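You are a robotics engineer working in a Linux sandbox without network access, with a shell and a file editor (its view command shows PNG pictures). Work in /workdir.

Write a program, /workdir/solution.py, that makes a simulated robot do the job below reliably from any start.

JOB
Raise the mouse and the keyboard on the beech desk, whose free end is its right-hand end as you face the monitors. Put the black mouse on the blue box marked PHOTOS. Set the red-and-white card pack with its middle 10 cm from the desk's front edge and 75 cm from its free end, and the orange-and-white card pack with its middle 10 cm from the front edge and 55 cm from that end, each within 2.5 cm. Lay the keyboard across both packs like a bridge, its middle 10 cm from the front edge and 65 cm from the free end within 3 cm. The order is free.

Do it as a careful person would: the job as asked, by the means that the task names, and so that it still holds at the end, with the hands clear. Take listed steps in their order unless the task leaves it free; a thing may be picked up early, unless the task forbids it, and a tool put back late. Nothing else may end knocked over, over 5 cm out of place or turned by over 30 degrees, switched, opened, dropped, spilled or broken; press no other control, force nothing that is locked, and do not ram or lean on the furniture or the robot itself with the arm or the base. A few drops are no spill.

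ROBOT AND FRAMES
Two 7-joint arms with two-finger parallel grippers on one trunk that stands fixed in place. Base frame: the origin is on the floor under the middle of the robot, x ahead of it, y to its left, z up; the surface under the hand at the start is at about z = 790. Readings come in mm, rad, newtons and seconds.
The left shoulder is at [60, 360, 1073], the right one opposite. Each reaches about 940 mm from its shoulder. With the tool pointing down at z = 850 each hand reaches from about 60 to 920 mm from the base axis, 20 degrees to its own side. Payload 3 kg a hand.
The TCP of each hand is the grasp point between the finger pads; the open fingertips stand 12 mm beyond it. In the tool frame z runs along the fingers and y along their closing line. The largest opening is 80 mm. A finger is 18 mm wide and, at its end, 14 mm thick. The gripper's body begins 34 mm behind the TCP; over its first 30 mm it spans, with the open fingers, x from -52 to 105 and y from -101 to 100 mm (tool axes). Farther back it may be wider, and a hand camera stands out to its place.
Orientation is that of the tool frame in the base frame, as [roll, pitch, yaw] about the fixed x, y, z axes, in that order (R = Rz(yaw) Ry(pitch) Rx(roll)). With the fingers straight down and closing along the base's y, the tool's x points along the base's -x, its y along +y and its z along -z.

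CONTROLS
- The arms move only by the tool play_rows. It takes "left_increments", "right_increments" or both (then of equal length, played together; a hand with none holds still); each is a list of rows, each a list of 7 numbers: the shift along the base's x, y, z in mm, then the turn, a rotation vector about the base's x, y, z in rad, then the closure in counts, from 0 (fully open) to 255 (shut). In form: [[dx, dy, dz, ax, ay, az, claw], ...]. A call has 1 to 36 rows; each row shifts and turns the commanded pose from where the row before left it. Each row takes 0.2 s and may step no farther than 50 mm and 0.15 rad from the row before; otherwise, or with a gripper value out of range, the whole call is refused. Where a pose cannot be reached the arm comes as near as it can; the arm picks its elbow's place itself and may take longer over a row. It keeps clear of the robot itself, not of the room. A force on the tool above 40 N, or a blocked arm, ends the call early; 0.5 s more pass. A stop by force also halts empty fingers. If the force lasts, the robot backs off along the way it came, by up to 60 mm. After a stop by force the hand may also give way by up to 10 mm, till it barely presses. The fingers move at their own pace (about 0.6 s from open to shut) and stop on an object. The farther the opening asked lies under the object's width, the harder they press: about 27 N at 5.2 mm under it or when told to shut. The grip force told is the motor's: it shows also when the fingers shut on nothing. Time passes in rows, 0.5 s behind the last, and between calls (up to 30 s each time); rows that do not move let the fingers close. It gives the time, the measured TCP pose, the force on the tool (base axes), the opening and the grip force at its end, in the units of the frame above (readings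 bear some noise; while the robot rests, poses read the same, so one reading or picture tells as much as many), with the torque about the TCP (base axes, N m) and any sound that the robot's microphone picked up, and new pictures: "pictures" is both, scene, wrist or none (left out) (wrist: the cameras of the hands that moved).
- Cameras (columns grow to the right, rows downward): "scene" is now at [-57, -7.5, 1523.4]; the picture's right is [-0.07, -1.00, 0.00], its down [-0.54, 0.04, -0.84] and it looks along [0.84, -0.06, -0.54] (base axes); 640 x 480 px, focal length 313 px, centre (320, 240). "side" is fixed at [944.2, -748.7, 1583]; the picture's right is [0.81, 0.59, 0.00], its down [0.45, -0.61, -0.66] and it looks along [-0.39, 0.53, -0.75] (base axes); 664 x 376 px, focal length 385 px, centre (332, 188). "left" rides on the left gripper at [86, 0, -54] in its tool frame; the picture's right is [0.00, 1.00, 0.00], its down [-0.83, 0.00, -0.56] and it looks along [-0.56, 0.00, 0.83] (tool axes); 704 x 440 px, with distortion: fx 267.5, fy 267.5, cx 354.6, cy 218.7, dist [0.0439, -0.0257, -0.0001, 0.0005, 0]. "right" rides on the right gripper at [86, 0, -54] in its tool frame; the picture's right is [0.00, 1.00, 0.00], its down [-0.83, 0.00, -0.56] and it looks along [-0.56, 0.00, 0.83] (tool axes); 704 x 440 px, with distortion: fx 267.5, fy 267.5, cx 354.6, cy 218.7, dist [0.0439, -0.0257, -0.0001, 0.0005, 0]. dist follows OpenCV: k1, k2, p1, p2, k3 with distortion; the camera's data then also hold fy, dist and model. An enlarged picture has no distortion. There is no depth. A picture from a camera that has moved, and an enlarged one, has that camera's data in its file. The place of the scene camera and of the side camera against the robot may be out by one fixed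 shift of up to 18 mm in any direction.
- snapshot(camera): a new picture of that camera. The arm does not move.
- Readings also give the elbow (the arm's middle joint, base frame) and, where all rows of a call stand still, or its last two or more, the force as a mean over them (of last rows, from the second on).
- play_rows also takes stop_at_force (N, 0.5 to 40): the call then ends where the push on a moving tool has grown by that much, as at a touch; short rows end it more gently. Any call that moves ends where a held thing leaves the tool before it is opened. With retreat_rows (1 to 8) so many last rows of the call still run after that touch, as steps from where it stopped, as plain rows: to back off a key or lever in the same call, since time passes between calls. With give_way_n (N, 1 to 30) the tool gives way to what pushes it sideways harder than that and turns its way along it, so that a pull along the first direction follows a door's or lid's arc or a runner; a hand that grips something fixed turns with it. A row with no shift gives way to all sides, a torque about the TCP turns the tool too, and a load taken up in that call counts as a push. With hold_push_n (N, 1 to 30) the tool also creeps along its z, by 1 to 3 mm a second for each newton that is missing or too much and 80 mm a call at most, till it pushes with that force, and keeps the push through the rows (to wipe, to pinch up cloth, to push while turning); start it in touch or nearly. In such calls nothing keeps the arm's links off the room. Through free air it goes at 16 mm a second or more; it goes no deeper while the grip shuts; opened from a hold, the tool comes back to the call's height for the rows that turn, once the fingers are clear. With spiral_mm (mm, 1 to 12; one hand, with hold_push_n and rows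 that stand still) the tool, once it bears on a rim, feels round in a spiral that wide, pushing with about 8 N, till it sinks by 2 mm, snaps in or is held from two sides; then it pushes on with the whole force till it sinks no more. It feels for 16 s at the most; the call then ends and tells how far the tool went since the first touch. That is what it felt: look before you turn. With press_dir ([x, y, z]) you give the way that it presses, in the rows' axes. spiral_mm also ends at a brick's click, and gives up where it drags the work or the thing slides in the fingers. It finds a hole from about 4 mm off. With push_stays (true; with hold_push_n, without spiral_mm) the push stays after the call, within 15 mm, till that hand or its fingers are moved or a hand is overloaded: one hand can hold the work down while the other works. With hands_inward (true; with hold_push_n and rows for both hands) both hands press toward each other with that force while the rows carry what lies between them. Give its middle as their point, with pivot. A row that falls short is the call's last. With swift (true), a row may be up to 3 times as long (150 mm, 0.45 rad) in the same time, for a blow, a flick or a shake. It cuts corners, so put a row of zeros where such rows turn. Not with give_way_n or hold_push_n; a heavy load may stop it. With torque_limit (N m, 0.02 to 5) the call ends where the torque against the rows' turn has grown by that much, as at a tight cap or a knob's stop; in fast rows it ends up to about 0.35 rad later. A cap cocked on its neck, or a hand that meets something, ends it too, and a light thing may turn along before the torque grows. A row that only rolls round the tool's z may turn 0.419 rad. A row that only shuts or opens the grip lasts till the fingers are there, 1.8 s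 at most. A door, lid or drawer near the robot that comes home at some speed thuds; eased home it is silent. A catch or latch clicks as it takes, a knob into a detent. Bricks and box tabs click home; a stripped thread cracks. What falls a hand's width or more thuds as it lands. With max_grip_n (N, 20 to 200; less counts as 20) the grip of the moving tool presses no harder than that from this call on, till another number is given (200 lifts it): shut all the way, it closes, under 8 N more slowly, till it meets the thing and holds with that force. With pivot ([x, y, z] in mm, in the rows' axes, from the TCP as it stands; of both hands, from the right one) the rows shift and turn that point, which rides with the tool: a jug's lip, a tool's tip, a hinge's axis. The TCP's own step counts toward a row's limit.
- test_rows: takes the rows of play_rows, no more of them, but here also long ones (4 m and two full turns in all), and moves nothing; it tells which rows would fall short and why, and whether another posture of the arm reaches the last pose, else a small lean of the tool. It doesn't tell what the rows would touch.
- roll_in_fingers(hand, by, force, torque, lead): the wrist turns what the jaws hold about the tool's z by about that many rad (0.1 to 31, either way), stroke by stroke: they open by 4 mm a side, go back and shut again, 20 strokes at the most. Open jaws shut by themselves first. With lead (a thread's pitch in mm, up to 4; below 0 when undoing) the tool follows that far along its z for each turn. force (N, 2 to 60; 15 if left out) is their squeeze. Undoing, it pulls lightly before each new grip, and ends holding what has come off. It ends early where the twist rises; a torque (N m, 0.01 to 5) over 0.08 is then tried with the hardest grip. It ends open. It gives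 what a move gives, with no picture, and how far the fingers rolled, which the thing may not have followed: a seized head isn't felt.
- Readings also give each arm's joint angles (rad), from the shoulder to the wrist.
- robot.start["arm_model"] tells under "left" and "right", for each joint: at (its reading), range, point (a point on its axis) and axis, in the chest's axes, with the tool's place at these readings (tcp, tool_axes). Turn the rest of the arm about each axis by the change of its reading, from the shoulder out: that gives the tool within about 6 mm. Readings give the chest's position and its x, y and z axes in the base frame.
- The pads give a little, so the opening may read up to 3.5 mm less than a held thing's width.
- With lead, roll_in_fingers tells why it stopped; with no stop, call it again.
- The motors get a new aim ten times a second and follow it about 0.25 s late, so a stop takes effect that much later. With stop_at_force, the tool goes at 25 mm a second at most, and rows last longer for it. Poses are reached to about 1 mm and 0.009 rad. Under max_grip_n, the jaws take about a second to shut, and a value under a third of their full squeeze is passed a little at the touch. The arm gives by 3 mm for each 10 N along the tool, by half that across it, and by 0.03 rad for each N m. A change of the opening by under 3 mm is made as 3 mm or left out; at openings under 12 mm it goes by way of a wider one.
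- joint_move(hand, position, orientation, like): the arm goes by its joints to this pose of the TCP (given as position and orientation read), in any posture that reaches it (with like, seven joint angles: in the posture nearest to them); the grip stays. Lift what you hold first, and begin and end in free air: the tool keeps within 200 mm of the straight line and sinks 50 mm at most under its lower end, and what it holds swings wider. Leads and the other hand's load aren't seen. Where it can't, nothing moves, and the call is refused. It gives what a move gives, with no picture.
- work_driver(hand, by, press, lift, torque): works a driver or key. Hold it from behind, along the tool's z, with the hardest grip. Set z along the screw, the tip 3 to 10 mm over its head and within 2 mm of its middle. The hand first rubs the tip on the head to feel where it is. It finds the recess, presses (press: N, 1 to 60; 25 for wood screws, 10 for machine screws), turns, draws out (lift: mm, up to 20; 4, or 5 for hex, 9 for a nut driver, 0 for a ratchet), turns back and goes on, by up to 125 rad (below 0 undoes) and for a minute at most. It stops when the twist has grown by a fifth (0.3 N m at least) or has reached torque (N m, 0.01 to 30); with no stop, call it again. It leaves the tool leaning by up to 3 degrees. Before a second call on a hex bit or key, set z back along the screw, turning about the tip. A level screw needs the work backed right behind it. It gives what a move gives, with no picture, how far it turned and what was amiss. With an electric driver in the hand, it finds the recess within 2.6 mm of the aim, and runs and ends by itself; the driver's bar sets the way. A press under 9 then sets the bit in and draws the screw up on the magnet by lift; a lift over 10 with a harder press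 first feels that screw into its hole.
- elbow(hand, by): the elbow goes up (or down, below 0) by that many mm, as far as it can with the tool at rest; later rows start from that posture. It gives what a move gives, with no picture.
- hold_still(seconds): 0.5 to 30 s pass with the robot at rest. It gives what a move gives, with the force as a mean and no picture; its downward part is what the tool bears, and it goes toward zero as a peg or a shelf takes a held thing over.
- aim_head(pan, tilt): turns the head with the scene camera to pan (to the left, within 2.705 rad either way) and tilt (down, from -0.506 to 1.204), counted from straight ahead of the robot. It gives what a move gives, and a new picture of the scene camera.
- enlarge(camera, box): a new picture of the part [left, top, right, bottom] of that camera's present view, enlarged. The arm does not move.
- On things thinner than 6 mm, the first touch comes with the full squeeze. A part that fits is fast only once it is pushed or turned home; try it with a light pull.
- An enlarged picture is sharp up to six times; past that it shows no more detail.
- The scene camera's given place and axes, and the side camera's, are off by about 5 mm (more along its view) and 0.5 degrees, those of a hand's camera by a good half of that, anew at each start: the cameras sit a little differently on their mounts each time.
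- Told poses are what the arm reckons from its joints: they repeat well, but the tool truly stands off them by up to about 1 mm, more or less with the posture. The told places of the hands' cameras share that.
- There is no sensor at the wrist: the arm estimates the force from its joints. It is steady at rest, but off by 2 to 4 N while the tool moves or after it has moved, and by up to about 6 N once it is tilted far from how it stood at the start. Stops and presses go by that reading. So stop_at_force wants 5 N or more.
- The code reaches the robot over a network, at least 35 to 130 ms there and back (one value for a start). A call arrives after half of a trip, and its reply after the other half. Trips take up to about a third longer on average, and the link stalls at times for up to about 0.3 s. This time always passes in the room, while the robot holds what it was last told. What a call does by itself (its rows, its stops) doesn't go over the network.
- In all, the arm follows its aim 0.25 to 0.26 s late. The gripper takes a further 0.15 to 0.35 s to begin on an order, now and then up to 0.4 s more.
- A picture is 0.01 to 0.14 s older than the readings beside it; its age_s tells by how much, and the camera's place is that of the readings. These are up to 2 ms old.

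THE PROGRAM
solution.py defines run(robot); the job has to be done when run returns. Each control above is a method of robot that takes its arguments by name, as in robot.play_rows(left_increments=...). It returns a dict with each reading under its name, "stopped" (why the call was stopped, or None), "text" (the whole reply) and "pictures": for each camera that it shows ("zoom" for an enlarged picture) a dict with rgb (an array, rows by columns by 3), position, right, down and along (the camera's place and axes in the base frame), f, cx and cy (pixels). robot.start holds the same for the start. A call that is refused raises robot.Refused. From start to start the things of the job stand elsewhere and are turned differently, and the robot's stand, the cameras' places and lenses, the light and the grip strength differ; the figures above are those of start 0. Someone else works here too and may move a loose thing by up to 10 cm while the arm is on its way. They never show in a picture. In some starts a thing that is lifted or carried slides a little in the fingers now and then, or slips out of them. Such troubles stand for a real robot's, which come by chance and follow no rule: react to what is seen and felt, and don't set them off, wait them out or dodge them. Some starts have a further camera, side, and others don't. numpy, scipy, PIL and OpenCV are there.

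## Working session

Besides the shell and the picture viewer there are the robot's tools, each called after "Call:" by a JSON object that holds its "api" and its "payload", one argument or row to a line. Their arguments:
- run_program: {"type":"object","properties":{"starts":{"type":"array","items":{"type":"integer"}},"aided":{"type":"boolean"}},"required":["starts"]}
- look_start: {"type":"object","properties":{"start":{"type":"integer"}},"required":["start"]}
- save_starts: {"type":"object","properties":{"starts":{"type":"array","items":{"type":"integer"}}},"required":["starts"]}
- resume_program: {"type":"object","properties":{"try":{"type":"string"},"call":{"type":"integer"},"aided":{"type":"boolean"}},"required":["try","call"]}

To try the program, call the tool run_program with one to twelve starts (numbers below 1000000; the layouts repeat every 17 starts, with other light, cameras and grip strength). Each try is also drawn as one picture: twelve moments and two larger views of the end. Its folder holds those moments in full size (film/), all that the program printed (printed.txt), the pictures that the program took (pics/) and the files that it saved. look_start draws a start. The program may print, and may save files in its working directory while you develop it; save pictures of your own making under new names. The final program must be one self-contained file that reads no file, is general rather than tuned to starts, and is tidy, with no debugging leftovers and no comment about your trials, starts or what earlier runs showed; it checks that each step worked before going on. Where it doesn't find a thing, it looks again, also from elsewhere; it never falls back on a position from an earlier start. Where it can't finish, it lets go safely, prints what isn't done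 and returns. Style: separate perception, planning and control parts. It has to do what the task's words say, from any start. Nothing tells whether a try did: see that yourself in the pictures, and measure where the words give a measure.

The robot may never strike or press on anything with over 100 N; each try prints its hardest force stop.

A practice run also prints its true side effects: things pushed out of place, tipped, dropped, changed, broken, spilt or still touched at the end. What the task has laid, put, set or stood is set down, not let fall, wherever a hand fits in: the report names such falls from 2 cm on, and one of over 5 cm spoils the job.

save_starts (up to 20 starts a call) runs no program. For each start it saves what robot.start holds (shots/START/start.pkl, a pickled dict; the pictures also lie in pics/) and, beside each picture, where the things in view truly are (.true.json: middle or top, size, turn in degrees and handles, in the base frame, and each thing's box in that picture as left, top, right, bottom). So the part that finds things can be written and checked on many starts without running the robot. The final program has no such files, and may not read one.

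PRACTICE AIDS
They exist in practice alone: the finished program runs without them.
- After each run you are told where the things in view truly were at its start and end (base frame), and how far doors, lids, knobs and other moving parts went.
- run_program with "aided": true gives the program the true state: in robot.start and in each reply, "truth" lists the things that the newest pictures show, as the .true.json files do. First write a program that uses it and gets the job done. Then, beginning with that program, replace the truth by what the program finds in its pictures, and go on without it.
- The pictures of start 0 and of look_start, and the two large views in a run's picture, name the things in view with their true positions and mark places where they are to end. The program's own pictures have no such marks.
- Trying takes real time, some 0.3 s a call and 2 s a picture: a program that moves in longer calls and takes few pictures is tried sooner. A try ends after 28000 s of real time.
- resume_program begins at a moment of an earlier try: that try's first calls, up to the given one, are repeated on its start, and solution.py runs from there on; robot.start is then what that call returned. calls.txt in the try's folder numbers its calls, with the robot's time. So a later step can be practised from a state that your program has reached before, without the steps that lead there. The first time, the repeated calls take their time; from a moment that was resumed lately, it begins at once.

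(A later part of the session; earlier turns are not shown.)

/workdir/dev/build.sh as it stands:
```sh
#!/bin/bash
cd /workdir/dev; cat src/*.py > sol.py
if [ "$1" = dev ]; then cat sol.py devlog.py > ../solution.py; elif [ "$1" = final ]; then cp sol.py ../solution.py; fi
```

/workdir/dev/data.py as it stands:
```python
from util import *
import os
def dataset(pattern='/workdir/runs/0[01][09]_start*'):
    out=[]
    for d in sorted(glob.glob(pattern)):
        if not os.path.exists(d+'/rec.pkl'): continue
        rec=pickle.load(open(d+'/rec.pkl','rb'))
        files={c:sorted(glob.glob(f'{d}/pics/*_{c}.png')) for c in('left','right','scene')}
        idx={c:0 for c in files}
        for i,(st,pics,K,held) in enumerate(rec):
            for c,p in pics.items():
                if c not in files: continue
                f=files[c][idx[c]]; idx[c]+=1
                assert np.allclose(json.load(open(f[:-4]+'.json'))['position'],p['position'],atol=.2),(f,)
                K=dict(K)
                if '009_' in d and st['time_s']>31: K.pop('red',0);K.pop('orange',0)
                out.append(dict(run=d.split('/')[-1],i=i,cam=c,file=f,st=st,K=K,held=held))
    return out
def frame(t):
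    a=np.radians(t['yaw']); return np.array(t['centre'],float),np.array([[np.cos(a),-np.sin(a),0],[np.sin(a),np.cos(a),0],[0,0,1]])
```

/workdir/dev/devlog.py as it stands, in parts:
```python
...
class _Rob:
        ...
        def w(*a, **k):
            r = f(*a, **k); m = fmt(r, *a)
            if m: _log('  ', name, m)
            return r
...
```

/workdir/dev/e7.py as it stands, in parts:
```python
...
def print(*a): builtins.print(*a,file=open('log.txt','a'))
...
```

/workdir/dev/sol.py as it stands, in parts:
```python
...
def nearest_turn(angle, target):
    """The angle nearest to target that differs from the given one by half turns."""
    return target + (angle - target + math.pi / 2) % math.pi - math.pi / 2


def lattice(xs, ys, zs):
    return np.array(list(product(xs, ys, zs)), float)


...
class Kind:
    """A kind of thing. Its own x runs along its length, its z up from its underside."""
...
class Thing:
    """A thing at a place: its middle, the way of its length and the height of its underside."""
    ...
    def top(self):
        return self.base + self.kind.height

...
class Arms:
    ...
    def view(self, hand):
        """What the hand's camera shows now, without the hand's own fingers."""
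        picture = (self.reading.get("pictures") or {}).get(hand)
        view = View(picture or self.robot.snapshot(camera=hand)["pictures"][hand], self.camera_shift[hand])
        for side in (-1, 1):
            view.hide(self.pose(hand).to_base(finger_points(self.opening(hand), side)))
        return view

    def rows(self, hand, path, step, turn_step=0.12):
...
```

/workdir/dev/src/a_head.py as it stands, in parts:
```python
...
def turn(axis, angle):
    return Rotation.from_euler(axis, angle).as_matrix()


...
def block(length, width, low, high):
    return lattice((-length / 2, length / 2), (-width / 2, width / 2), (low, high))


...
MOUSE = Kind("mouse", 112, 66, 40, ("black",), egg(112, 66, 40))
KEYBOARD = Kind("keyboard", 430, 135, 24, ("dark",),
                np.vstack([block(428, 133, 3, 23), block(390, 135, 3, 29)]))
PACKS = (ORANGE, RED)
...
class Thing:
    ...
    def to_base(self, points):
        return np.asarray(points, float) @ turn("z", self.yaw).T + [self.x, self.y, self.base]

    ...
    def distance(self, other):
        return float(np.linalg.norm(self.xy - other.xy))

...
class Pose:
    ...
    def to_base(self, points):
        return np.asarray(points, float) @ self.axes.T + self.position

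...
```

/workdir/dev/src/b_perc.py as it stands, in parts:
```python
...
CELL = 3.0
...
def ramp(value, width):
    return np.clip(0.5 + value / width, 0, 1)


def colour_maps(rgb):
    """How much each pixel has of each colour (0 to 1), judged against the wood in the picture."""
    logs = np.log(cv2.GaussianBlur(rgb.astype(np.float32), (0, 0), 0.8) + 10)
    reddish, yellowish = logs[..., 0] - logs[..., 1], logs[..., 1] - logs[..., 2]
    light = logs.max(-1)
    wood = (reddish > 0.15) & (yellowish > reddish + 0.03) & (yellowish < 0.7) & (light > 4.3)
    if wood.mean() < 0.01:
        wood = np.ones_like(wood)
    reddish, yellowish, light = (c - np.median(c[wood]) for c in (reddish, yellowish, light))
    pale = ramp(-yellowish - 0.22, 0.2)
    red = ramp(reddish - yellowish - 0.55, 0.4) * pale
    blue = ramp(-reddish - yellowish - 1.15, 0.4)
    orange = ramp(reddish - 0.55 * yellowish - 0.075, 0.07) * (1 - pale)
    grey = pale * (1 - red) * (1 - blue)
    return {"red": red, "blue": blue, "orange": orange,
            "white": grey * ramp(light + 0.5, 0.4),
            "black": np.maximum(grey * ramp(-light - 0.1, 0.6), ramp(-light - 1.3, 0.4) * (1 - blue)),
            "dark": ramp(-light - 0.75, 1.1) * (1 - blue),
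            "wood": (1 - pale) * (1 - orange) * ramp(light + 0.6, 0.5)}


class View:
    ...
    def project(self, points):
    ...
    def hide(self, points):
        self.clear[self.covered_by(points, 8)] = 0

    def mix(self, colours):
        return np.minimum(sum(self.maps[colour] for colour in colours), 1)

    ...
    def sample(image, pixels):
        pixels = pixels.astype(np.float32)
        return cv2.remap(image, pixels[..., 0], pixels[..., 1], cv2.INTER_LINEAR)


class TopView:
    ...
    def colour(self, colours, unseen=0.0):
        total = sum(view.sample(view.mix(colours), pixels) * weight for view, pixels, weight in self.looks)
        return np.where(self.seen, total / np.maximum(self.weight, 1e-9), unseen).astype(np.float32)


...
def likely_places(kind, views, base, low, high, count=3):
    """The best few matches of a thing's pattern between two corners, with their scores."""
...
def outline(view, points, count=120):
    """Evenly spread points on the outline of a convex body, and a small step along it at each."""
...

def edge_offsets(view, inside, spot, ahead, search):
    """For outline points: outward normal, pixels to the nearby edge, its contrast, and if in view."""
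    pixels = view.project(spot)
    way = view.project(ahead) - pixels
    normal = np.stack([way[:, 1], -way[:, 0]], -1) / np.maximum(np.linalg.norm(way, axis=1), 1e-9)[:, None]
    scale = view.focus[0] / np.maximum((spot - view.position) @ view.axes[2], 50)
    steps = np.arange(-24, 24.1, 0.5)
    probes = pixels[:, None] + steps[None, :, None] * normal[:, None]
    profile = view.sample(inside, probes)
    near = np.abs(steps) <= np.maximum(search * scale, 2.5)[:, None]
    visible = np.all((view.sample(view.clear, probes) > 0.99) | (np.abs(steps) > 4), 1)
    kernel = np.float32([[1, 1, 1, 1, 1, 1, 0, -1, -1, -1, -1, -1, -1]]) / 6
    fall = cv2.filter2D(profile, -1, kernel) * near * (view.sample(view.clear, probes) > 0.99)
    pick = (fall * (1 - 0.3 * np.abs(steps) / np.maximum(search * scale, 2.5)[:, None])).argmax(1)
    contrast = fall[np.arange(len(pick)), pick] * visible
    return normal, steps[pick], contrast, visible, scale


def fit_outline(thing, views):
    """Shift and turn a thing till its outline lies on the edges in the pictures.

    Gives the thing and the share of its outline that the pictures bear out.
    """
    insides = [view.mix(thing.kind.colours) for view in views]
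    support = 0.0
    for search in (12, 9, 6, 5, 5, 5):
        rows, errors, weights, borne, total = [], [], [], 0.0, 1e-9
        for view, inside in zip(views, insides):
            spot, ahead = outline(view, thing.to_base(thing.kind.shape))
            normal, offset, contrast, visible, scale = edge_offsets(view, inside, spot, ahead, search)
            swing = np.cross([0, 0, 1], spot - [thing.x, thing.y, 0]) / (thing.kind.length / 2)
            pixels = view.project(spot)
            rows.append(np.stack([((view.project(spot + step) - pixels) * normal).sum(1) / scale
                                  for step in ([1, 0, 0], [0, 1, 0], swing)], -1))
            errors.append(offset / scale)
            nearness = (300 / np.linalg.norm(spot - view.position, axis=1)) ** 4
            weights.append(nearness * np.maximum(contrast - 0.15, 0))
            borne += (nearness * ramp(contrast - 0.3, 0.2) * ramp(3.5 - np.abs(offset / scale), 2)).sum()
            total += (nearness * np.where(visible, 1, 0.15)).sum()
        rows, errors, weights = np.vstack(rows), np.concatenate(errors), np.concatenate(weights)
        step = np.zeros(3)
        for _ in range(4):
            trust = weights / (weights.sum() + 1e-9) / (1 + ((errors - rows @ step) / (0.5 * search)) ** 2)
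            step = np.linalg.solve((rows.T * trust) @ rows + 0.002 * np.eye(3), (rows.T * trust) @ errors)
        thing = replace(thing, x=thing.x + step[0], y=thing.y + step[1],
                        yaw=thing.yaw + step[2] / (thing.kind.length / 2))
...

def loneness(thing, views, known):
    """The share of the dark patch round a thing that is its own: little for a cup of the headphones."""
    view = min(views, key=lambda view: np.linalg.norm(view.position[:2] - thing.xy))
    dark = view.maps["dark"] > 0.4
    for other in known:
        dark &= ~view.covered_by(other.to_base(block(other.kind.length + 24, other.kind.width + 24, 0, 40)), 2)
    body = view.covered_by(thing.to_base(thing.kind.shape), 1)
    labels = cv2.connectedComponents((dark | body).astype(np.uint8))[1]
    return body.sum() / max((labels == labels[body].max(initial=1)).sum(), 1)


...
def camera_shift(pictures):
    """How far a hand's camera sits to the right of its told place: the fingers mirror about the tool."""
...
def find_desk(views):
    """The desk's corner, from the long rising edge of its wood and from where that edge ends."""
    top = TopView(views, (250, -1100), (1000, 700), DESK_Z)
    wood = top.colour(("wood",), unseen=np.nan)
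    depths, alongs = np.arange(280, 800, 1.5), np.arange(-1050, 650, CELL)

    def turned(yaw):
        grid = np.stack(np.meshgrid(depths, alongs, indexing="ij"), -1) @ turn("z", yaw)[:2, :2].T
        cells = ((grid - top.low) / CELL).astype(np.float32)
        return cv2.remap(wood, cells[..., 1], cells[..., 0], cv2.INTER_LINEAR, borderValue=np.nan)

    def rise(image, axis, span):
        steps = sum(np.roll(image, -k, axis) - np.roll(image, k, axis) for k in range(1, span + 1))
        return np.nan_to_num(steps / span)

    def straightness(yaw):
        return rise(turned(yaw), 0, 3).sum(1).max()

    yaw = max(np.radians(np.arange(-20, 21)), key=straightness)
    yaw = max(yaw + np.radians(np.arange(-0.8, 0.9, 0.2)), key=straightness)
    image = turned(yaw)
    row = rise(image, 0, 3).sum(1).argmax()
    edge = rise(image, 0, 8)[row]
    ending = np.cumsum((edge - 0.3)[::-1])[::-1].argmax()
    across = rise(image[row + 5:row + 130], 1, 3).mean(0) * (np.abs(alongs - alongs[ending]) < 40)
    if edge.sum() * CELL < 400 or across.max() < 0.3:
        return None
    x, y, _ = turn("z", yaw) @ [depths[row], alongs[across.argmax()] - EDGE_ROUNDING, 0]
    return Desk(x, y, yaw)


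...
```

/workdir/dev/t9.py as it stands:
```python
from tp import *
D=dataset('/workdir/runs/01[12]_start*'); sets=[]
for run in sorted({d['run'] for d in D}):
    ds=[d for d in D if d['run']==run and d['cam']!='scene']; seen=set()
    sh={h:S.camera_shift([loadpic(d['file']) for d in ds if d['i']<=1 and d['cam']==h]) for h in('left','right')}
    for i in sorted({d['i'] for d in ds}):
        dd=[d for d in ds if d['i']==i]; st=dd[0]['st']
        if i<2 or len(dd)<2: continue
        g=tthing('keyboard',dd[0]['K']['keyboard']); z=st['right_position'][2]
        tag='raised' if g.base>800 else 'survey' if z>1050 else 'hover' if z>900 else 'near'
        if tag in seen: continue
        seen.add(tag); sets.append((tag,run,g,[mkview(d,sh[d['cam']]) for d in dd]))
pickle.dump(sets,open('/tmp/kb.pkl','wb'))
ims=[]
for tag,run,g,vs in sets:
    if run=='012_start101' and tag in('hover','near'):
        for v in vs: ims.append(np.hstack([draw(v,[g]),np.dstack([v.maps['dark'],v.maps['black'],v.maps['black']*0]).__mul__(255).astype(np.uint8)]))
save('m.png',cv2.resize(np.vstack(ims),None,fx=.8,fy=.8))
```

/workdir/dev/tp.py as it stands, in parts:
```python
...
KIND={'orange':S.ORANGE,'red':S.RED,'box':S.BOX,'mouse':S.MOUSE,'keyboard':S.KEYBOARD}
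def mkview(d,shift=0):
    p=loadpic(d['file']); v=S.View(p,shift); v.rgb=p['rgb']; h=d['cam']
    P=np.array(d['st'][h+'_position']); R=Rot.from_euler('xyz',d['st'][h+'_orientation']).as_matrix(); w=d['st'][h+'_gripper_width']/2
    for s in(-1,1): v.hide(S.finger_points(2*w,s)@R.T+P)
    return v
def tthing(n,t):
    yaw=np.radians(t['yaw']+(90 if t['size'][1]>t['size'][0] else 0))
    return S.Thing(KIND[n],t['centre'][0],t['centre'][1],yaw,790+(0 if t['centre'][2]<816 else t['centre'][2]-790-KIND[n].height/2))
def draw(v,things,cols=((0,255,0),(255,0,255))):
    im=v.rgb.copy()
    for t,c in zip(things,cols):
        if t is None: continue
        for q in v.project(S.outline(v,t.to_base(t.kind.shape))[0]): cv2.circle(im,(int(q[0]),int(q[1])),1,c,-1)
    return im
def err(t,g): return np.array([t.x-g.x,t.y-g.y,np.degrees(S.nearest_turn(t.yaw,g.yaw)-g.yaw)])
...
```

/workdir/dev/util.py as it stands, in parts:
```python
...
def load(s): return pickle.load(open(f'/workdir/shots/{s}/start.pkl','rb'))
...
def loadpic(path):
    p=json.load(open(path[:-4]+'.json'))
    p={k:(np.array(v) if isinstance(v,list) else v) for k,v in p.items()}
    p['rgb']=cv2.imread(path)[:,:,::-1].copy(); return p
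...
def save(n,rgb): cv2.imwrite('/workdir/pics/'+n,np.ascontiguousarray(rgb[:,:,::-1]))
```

View /workdir/pics/m.png

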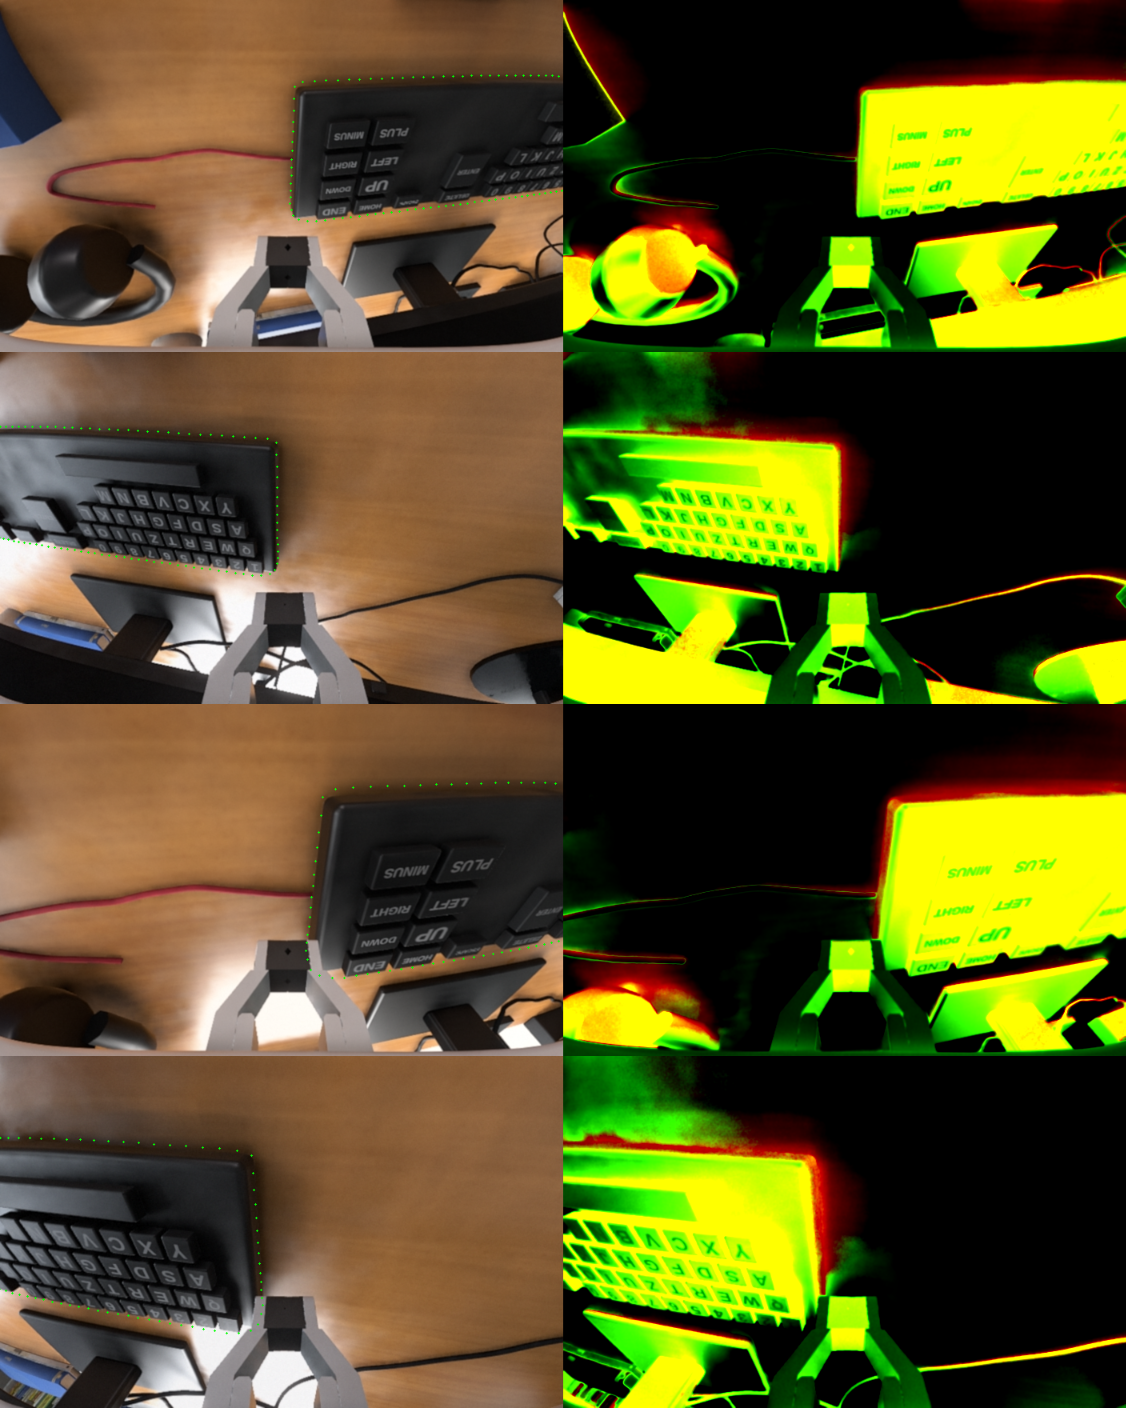

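```bash
cd /workdir/dev; python3 - <<'E'
p='src/b_perc.py'; s=open(p).read()
i=s.index('def edge_offsets'); j=s.index('def fit_outline')
s=s[:i]+'''def edge_offsets(view, inside, spot, ahead, search):
    """For outline points: the outward normal in the picture, the pixels per mm, the mm to the
    nearby edge, that edge's contrast, and whether the point is in view."""
    pixels = view.project(spot)
    way = view.project(ahead) - pixels
    normal = np.stack([way[:, 1], -way[:, 0]], -1) / np.maximum(np.linalg.norm(way, axis=1), 1e-9)[:, None]
    scale = view.focus[0] / np.maximum((spot - view.position) @ view.axes[2], 50)
    steps = np.arange(-30, 31)
    offsets = steps * np.maximum(0.5 / scale, 0.5)[:, None]
    probes = pixels[:, None] + (offsets * scale[:, None])[..., None] * normal[:, None]
    clear = view.sample(view.clear, probes) > 0.99
    visible = clear[:, np.abs(steps) <= 6].all(1)
    fall = cv2.filter2D(view.sample(inside, probes), -1, np.float32([[1] * 6 + [0] + [-1] * 6]) / 6)
    fall *= clear & (np.abs(offsets) <= search)
    pick = np.arange(len(spot)), (fall * (1 - 0.3 * np.abs(offsets) / search)).argmax(1)
    return normal, scale, offsets[pick], fall[pick] * visible, visible


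'''+s[j:]
s=s.replace("normal, offset, contrast, visible, scale = edge_offsets","normal, scale, offset, contrast, visible = edge_offsets").replace("errors.append(offset / scale)","errors.append(offset)").replace("np.abs(offset / scale)","np.abs(offset)")
s=s.replace('''            "dark": ramp(''','''            "slate": grey * ramp(0.05 - light, 0.4),
            "dark": ramp(''')
s=s.replace('''    wood = top.colour(("wood",), unseen=np.nan)
''','''    wood, laden = (top.colour(colours, unseen=np.nan) for colours in (("wood",), ("wood", "blue")))
''').replace("def turned(yaw):","def turned(layer, yaw):").replace("cv2.remap(wood, cells","cv2.remap(layer, cells").replace("rise(turned(yaw), 0, 3)","rise(turned(wood, yaw), 0, 3)").replace("image = turned(yaw)","image = turned(wood, yaw)")
s=s.replace("edge = rise(image, 0, 8)[row]\n","covered = np.nan_to_num(turned(laden, yaw))\n    edge = covered[row + 3:row + 20].mean(0) - covered[row - 16:row - 10].mean(0)\n")
s=s.replace("if edge.sum() * CELL < 400","if edge[ending:].sum() * CELL < 400")
open(p,'w').write(s)
E
./build.sh dev; python3 t9.py; cat > t10.py <<'E'
from tp import *
sets=pickle.load(open('/tmp/kb.pkl','rb'))
np.set_printoptions(precision=2,suppress=True,linewidth=170)
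B=S.block
for name,col,shape in [('black lo12',('black',),B(428,133,12,23)),('slate lo17',('slate',),B(428,133,17,23)),('slate lo20+keys',('slate',),np.vstack([B(428,133,20,23),S.lattice((-190,190),(-66,-60),(32,))])),('black lo16+keys',('black',),np.vstack([B(428,133,16,23),S.lattice((-190,190),(-66,-60),(32,))]))]:
    k=S.Kind('kb',430,135,24,col,shape); rows={}
    for tag,run,g,vs in sets:
        g=S.replace(g,yaw=S.nearest_turn(g.yaw,1.57))
        t,s=S.fit_outline(S.Thing(k,g.x+3,g.y-3,g.yaw,g.base),vs); rows.setdefault(tag,[]).append([*err(t,g),s])
    print(name)
    for t,v in rows.items(): v=np.array(v); print('  ',t,len(v),'mean',v.mean(0),'sd',v.std(0)[:3],'minsup',v[:,3].min().round(2))
E
python3 t10.py
```

```text
black lo12
   survey 8 mean [-0.5  -0.53  0.2   0.94] sd [1.89 1.11 0.2 ] minsup 0.89
   hover 6 mean [1.64 0.21 0.08 0.94] sd [1.19 0.56 0.37] minsup 0.9
   near 6 mean [2.17 0.42 0.14 0.88] sd [1.01 0.87 0.37] minsup 0.71
   raised 4 mean [-0.39 -0.55  0.06  0.95] sd [0.59 0.56 0.47] minsup 0.92
slate lo17
   survey 8 mean [-2.05 -0.97  0.22  0.93] sd [2.07 0.94 0.18] minsup 0.88
   hover 6 mean [0.63 0.09 0.07 0.93] sd [1.2  0.5  0.36] minsup 0.89
   near 6 mean [0.97 0.74 0.18 0.93] sd [1.06 0.39 0.31] minsup 0.9
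   raised 4 mean [-0.84 -0.85  0.09  0.93] sd [0.6  0.81 0.45] minsup 0.86
slate lo20+keys
   survey 8 mean [-5.4  -1.2   0.31  0.92] sd [1.98 0.65 0.19] minsup 0.85
   hover 6 mean [-0.52 -0.12  0.09  0.87] sd [1.22 0.56 0.4 ] minsup 0.77
   near 6 mean [0.19 0.62 0.2  0.94] sd [1.1  0.31 0.31] minsup 0.9
   raised 4 mean [-2.07 -0.74 -0.01  0.77] sd [0.52 1.13 0.49] minsup 0.65
black lo16+keys
   survey 8 mean [-4.24 -0.92  0.18  0.88] sd [1.67 0.95 0.29] minsup 0.81
   hover 6 mean [0.46 0.08 0.05 0.86] sd [1.2  0.49 0.41] minsup 0.81
   near 6 mean [1.14 0.7  0.15 0.93] sd [1.03 0.46 0.34] minsup 0.9
   raised 4 mean [-1.58 -0.91 -0.06  0.76] sd [0.51 0.65 0.49] minsup 0.62
```

```bash
cd /workdir/dev; python3 - <<'E'
p='src/a_head.py'; s=open(p).read()
s=s.replace('''("dark",),
                np.vstack([block(428, 133, 3, 23), block(390, 135, 3, 29)]))''','''("slate",), block(428, 133, 15, 23))''')
open(p,'w').write(s)
p='src/b_perc.py'; s=open(p).read()
i=s.index('def fit_outline'); j=s.index('def loneness')
s=s[:i]+'''def compare_outline(thing, view, inside, search):
    """For each outline point: how it moves outward with the thing's own x, y and turn, the mm to
    the edge seen, that edge's contrast, how much the point counts, and whether it is in view."""
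    spot, ahead = outline(view, thing.to_base(thing.kind.shape))
    normal, scale, offset, contrast, visible = edge_offsets(view, inside, spot, ahead, search)
    along, across, up = turn("z", thing.yaw).T
    swing = np.cross(up, spot - [thing.x, thing.y, 0]) / (thing.kind.length / 2)
    motion = np.stack([((view.project(spot + step) - view.project(spot)) * normal).sum(1) / scale
                       for step in (along, across, swing)], -1)
    nearness = (300 / np.linalg.norm(spot - view.position, axis=1)) ** 4
    return motion, offset, contrast, nearness, visible


def fit_outline(thing, views):
    """Shift and turn a thing till its outline lies on the edges in the pictures.

    Gives the thing, and the share of its ends or of its sides (the lesser) that edges bear out.
    """
    insides = [view.mix(thing.kind.colours) for view in views]
    for search in (14, 10, 7, 5, 5, 5):
        motion, offset, contrast, nearness, visible = map(np.concatenate, zip(
            *(compare_outline(thing, view, inside, search) for view, inside in zip(views, insides))))
        weight = nearness * np.maximum(contrast - 0.15, 0)
        step = np.zeros(3)
        for _ in range(4):
            trust = weight / (weight.sum() + 1e-9) / (1 + (2 * (offset - motion @ step) / search) ** 2)
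            step = np.linalg.solve((motion.T * trust) @ motion + 0.002 * np.eye(3), (motion.T * trust) @ offset)
        x, y, _ = thing.to_base([step[0], step[1], 0])
        thing = replace(thing, x=x, y=y, yaw=thing.yaw + step[2] / (thing.kind.length / 2))
    facing = motion[:, :2].T ** 2 / ((motion[:, :2] ** 2).sum(1) + 1e-9) * nearness
    borne = ramp(contrast - 0.3, 0.2) * ramp(4 - np.abs(offset), 2)
    return thing, float(np.min(facing @ borne / (facing @ np.where(visible, 1, 0.1) + 1e-9)))


'''+s[j:]
open(p,'w').write(s)
E
./build.sh dev; cat > t11.py <<'E'
# all view types: true fits, wrong fits (start shifted), desk
from tp import *
import sys
D=dataset(sys.argv[1]); rows={}; rng=np.random.default_rng(0)
def add(tag,n,g,vs,known=(),coarse=True):
    r=[np.nan]*2
    if coarse:
        c=[(S.fit_outline(t,vs),sc) for t,sc in S.likely_places(g.kind,vs,g.base,g.xy-130,g.xy+130)]
        m=[(sc*su*(max(S.loneness(t,vs,known),.5) if n=='mouse' and g.base<800 else 1),t.distance(g)<15) for (t,su),sc in c]
        r=[max([a for a,ok in m if ok],default=0),max([a for a,ok in m if not ok],default=0)]
    t,su=S.fit_outline(S.replace(g,x=g.x+2,y=g.y-2),vs); wrong=0
    for d in([35,0,0],[-35,0,0],[0,30,0]):
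        x,y,_=g.to_base(d); w,ws=S.fit_outline(S.replace(g,x=x,y=y),vs)
        if w.distance(g)>12: wrong=max(wrong,ws)
    rows.setdefault(n+' '+tag,[]).append([*err(t,g),su,wrong,*r])
    if su<0.5 or r[0]<r[1]+0.1: print('weak',run,i,n,tag,round(su,2),np.round(r,2))
for run in sorted({d['run'] for d in D}):
    ds=[d for d in D if d['run']==run and d['cam']!='scene']; done=set()
    if run=='012_start100': ds=[d for d in ds if d['i']<4]
    sh={h:S.camera_shift([loadpic(d['file']) for d in ds if d['i']<=1 and d['cam']==h]) for h in('left','right')}
    for i in sorted({d['i'] for d in ds}):
        dd=[d for d in ds if d['i']==i]; K=dd[0]['K']; st=dd[0]['st']; h=dd[0]['cam']; P=np.array(st[h+'_position']); w=st[h+'_gripper_width']
        if i==0: continue
        G={n:tthing(n,K[n]) for n in KIND}; V=lambda:[mkview(d,sh[d['cam']]) for d in dd]
        if len(dd)==2 and P[2]>1050:
            if i<3:
                k=S.find_desk(V()); rows.setdefault('desk%d'%i,[]).append([k.x-K['desk']['top'][0]+350,k.y-K['desk']['top'][1]+830,np.degrees(k.yaw),1,0,1,0])
            for n,g in G.items():
                key=(n,tuple(np.round(g.xy,-1)),n=='box' and G['mouse'].raised)
                if i<2 or key in done or (n in('red','orange') and G['keyboard'].raised): continue
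                done.add(key); vs=V(); under=n=='box' and G['mouse'].raised
                if under: [v.hide(G['mouse'].to_base(S.MOUSE.shape)) for v in vs]
                add('survey'+' up'*g.raised+' under'*under,n,g,vs,[G['keyboard'],G['box']],not under)
        elif len(dd)==2:
            if P[2]//100 not in done: add('hover' if P[2]>900 else 'near','keyboard',G['keyboard'],V(),coarse=P[2]>900)
            done.add(P[2]//100)
        else:
            n=min(('red','orange','mouse'),key=lambda n:np.linalg.norm(G[n].xy-P[:2])); g=G[n]
            if w>70: add('hover' if P[2]-g.base>90 else 'near',n,g,V(),[G['keyboard'],G['box']],P[2]-g.base>90)
            elif w>55:
                g=S.replace(g,base=K[n]['centre'][2]-g.kind.height/2); vs=V(); add('held',n,g,vs,coarse=False)
                if g.base>830: vs[0].hide(g.to_base(g.kind.shape)); add('at set-down','box',G['box'],vs)
np.set_printoptions(precision=1,suppress=True,linewidth=170)
for k,v in sorted(rows.items()): v=np.array(v); print('%-20s %2d'%(k,len(v)),'mean',v.mean(0)[:3],'max',abs(v).max(0)[:3],'sup>=%.2f wrong<=%.2f | merit>=%.2f false<=%.2f'%(v[:,3].min(),v[:,4].max(),v[:,5].min(),v[:,6].max()))
E
python3 t11.py '/workdir/runs/01[12]_start*'
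```

```text
weak 011_start1 23 box at set-down 0.98 [0.   0.34]
weak 011_start6 2 box survey 0.49 [0.34 0.  ]
weak 011_start6 14 box at set-down 0.95 [0.   0.18]
weak 012_start101 2 box survey 0.44 [0.29 0.  ]
weak 012_start101 6 orange held 0.49 [nan nan]
weak 012_start101 14 box at set-down 0.98 [0.   0.27]
weak 012_start101 15 box at set-down 0.96 [0.   0.13]
weak 012_start101 16 box survey under 0.49 [nan nan]
weak 012_start102 14 box at set-down 0.98 [0.   0.34]
weak 012_start107 23 box at set-down 0.98 [0.   0.32]
weak 012_start113 14 box at set-down 0.87 [0.   0.22]
weak 012_start116 14 box at set-down 0.98 [0.   0.33]
box at set-down       8 mean [0.6 1.1 0.2] max [3.7 5.5 0.8] sup>=0.87 wrong<=0.42 | merit>=0.00 false<=0.34
box survey            8 mean [-0.1 -1.5 -0. ] max [4.8 5.2 0.5] sup>=0.44 wrong<=0.50 | merit>=0.29 false<=0.05
box survey under      7 mean [ 4.5 -3.2 -1.3] max [15.6  9.   5.4] sup>=0.49 wrong<=0.10 | merit>=nan false<=nan
desk1                 8 mean [-3.5  0.2  0. ] max [8.5 5.  0.2] sup>=1.00 wrong<=0.00 | merit>=1.00 false<=0.00
desk2                 8 mean [-0.2 -0.4  0. ] max [4.4 6.  0.4] sup>=1.00 wrong<=0.00 | merit>=1.00 false<=0.00
keyboard hover        6 mean [1.1 0.1 0.1] max [2.5 0.8 0.7] sup>=0.90 wrong<=0.01 | merit>=0.80 false<=0.01
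keyboard near         6 mean [1.5 0.7 0.2] max [2.7 1.5 0.7] sup>=0.85 wrong<=0.13 | merit>=nan false<=nan
keyboard survey       8 mean [-1.1 -0.8  0.3] max [3.9 2.8 0.5] sup>=0.84 wrong<=0.04 | merit>=0.79 false<=0.13
keyboard survey up    4 mean [-0.6 -0.8  0.1] max [1.5 1.5 0.8] sup>=0.81 wrong<=0.03 | merit>=0.76 false<=0.35
mouse held           10 mean [ 3.4 -0.1  3.8] max [14.4 10.9 31.1] sup>=0.57 wrong<=0.77 | merit>=nan false<=nan
mouse hover           9 mean [ 2.8 -0.4 -0.1] max [5.8 1.1 1. ] sup>=0.88 wrong<=0.26 | merit>=0.60 false<=0.29
mouse near            9 mean [ 3.3 -0.6 -0.8] max [6.6 2.  9.9] sup>=0.77 wrong<=0.52 | merit>=nan false<=nan
mouse survey         10 mean [ 1.7 -0.3 -0.8] max [7.6 3.6 3.8] sup>=0.70 wrong<=0.31 | merit>=0.56 false<=0.19
mouse survey up       7 mean [-0.1 -0.2  0.1] max [3.7 3.  1.7] sup>=0.83 wrong<=0.59 | merit>=0.65 false<=0.34
orange held           7 mean [ 0.2  2.3 -0.2] max [2.1 7.6 0.9] sup>=0.49 wrong<=0.54 | merit>=nan false<=nan
orange hover          7 mean [-0.   1.3  0. ] max [1.  4.6 0.3] sup>=1.00 wrong<=0.64 | merit>=0.71 false<=0.00
orange near           7 mean [-0.   1.8  0. ] max [0.5 5.6 0.3] sup>=0.94 wrong<=0.67 | merit>=nan false<=nan
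orange survey        15 mean [ 0.3  0.1 -0.1] max [3.9 4.2 1.4] sup>=0.59 wrong<=0.52 | merit>=0.33 false<=0.00
red held              7 mean [-0.5 -1.9  0.9] max [1.5 4.3 1.6] sup>=0.57 wrong<=0.18 | merit>=nan false<=nan
red hover             7 mean [-0.  -1.9 -0. ] max [1.1 4.6 0.2] sup>=0.99 wrong<=0.11 | merit>=0.68 false<=0.00
red near              7 mean [-0.  -2.2 -0.2] max [0.3 4.8 0.9] sup>=0.81 wrong<=0.12 | merit>=nan false<=nan
red survey           15 mean [ 1.1 -0.9 -0. ] max [3.9 3.9 0.9] sup>=0.91 wrong<=0.04 | merit>=0.58 false<=0.00
```

```bash
cd /workdir/dev; grep -v "^ test\|loneness\|clamp_room" ../runs/012_start116/log.txt | grep -A24 "open_steps \['red" | grep "^#\|red" | cut -c1-190 | head -20; cat > t12.py <<'E'
from tp import *
D=dataset('/workdir/runs/01[12]_start*'); ims=[]
for run,i,n in(('011_start6',2,'box'),('012_start101',2,'box'),('012_start101',16,'box'),('012_start101',7,'orange'),('012_start100',2,'orange'),('012_start107',2,'orange')):
    dd=[d for d in D if d['run']==run and d['i']==i and d['cam']!='scene']; vs=[mkview(d) for d in dd]; g=tthing(n,dd[0]['K'][n]); t,s=S.fit_outline(g,vs); print(run,i,s)
    v=[v for v,d in zip(vs,dd) if d['cam']=='right'][0]; u=v.project([g.x,g.y,810]).astype(int)
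    a=np.hstack([x[u[1]-60:u[1]+60,u[0]-80:u[0]+80] for x in(draw(v,[t]),np.dstack([v.mix(g.kind.colours)*255]*3).astype(np.uint8))]); ims.append(cv2.resize(a,None,fx=2.2,fy=2.2))
save('m.png',np.vstack([np.hstack(ims[i:i+2]) for i in(0,2,4)]))
E
python3 t12.py
```

```text
   open_steps ['red(661.3 190.3 90 z790)', 'mouse(635.6 -382.7 140 z830)']
#15 play_rows t=32.9 l n14 [672.8 387.  915.2] w80 F[-1.5, -1.8, 0.6] ['pictures'] 
   fit_outline red(669.0 389.0 90 z790) err(-1.0 -1.0 0.0) sup 1.00 sc [0.75]
#16 play_rows t=34.4 l n3 [668.8 389.1 850.2] w80 F[-0.1, -1.1, 1.5] ['pictures'] 
   fit_outline red(670.1 388.9 -89 z790) err(0.1 -1.1 0.7) sup 0.86 sc 
#17 play_rows t=37.0 l n10 [669.6 389.1 805.1] w80 F[0.6, 0.2, 0.3] ['stop_at_force'] 
#18 play_rows t=38.8 l n1 [669.9 389.5 805.3] w64 F[-1.03, -0.6, -0.51] ['max_grip_n'] 
#19 play_rows t=41.9 l n13 [661.  190.3 817.5] w63 F[0.9, 1.1, 2.5] ['pictures'] 
   moved red [670.0, 390.0, 801.0] 0.0 -> [661.0, 207.0, 801.0] 0.0 tilt 0
   fit_outline red(649.1 203.8 -112 z802) err(-11.9 -3.2 -22.0) sup 0.31 sc 
#20 play_rows t=43.0 l n5 [660.8 189.9 817.5] w63 F[-0.1, 0.5, 1.5] ['stop_at_force'] stopped in row 2 (left hand): the force on the tool changed by as much as was asked; the commanded pose 
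#21 play_rows t=44.0 l n5 [661.1 190.6 817.5] w63 F[0.3, 1.2, 2.4] ['stop_at_force'] stopped in row 2 (left hand): the force on the tool changed by as much as was asked; the commanded pose n
#22 play_rows t=45.1 l n1 [661.1 190.5 817.4] w80 F[0.4, 0.88, 2.27] ['max_grip_n'] 
#23 play_rows t=46.7 l n5 [660.8 190.1 914.7] w80 F[-1.1, -0.3, -0.6] [] 
#24 play_rows t=50.0 l n14 [ 631.9  320.6 1100.4] w80 F[-0.6, -2.2, -0.4] r n14 [ 632.6 -269.9 1099.9] w80 F[1.0, -1.4, 0.6] ['pictures'] 
   fit_outline red(663.0 203.1 91 z790) err(2.0 -3.9 0.6) sup 0.94 sc [0.66]
011_start6 2 0.4959328142248569
012_start101 2 0.44038772222895733
012_start101 16 0.40668110342180036
012_start101 7 0.9787988232086094
012_start100 2 0.9965514694642817
012_start107 2 0.9118113655835584
```

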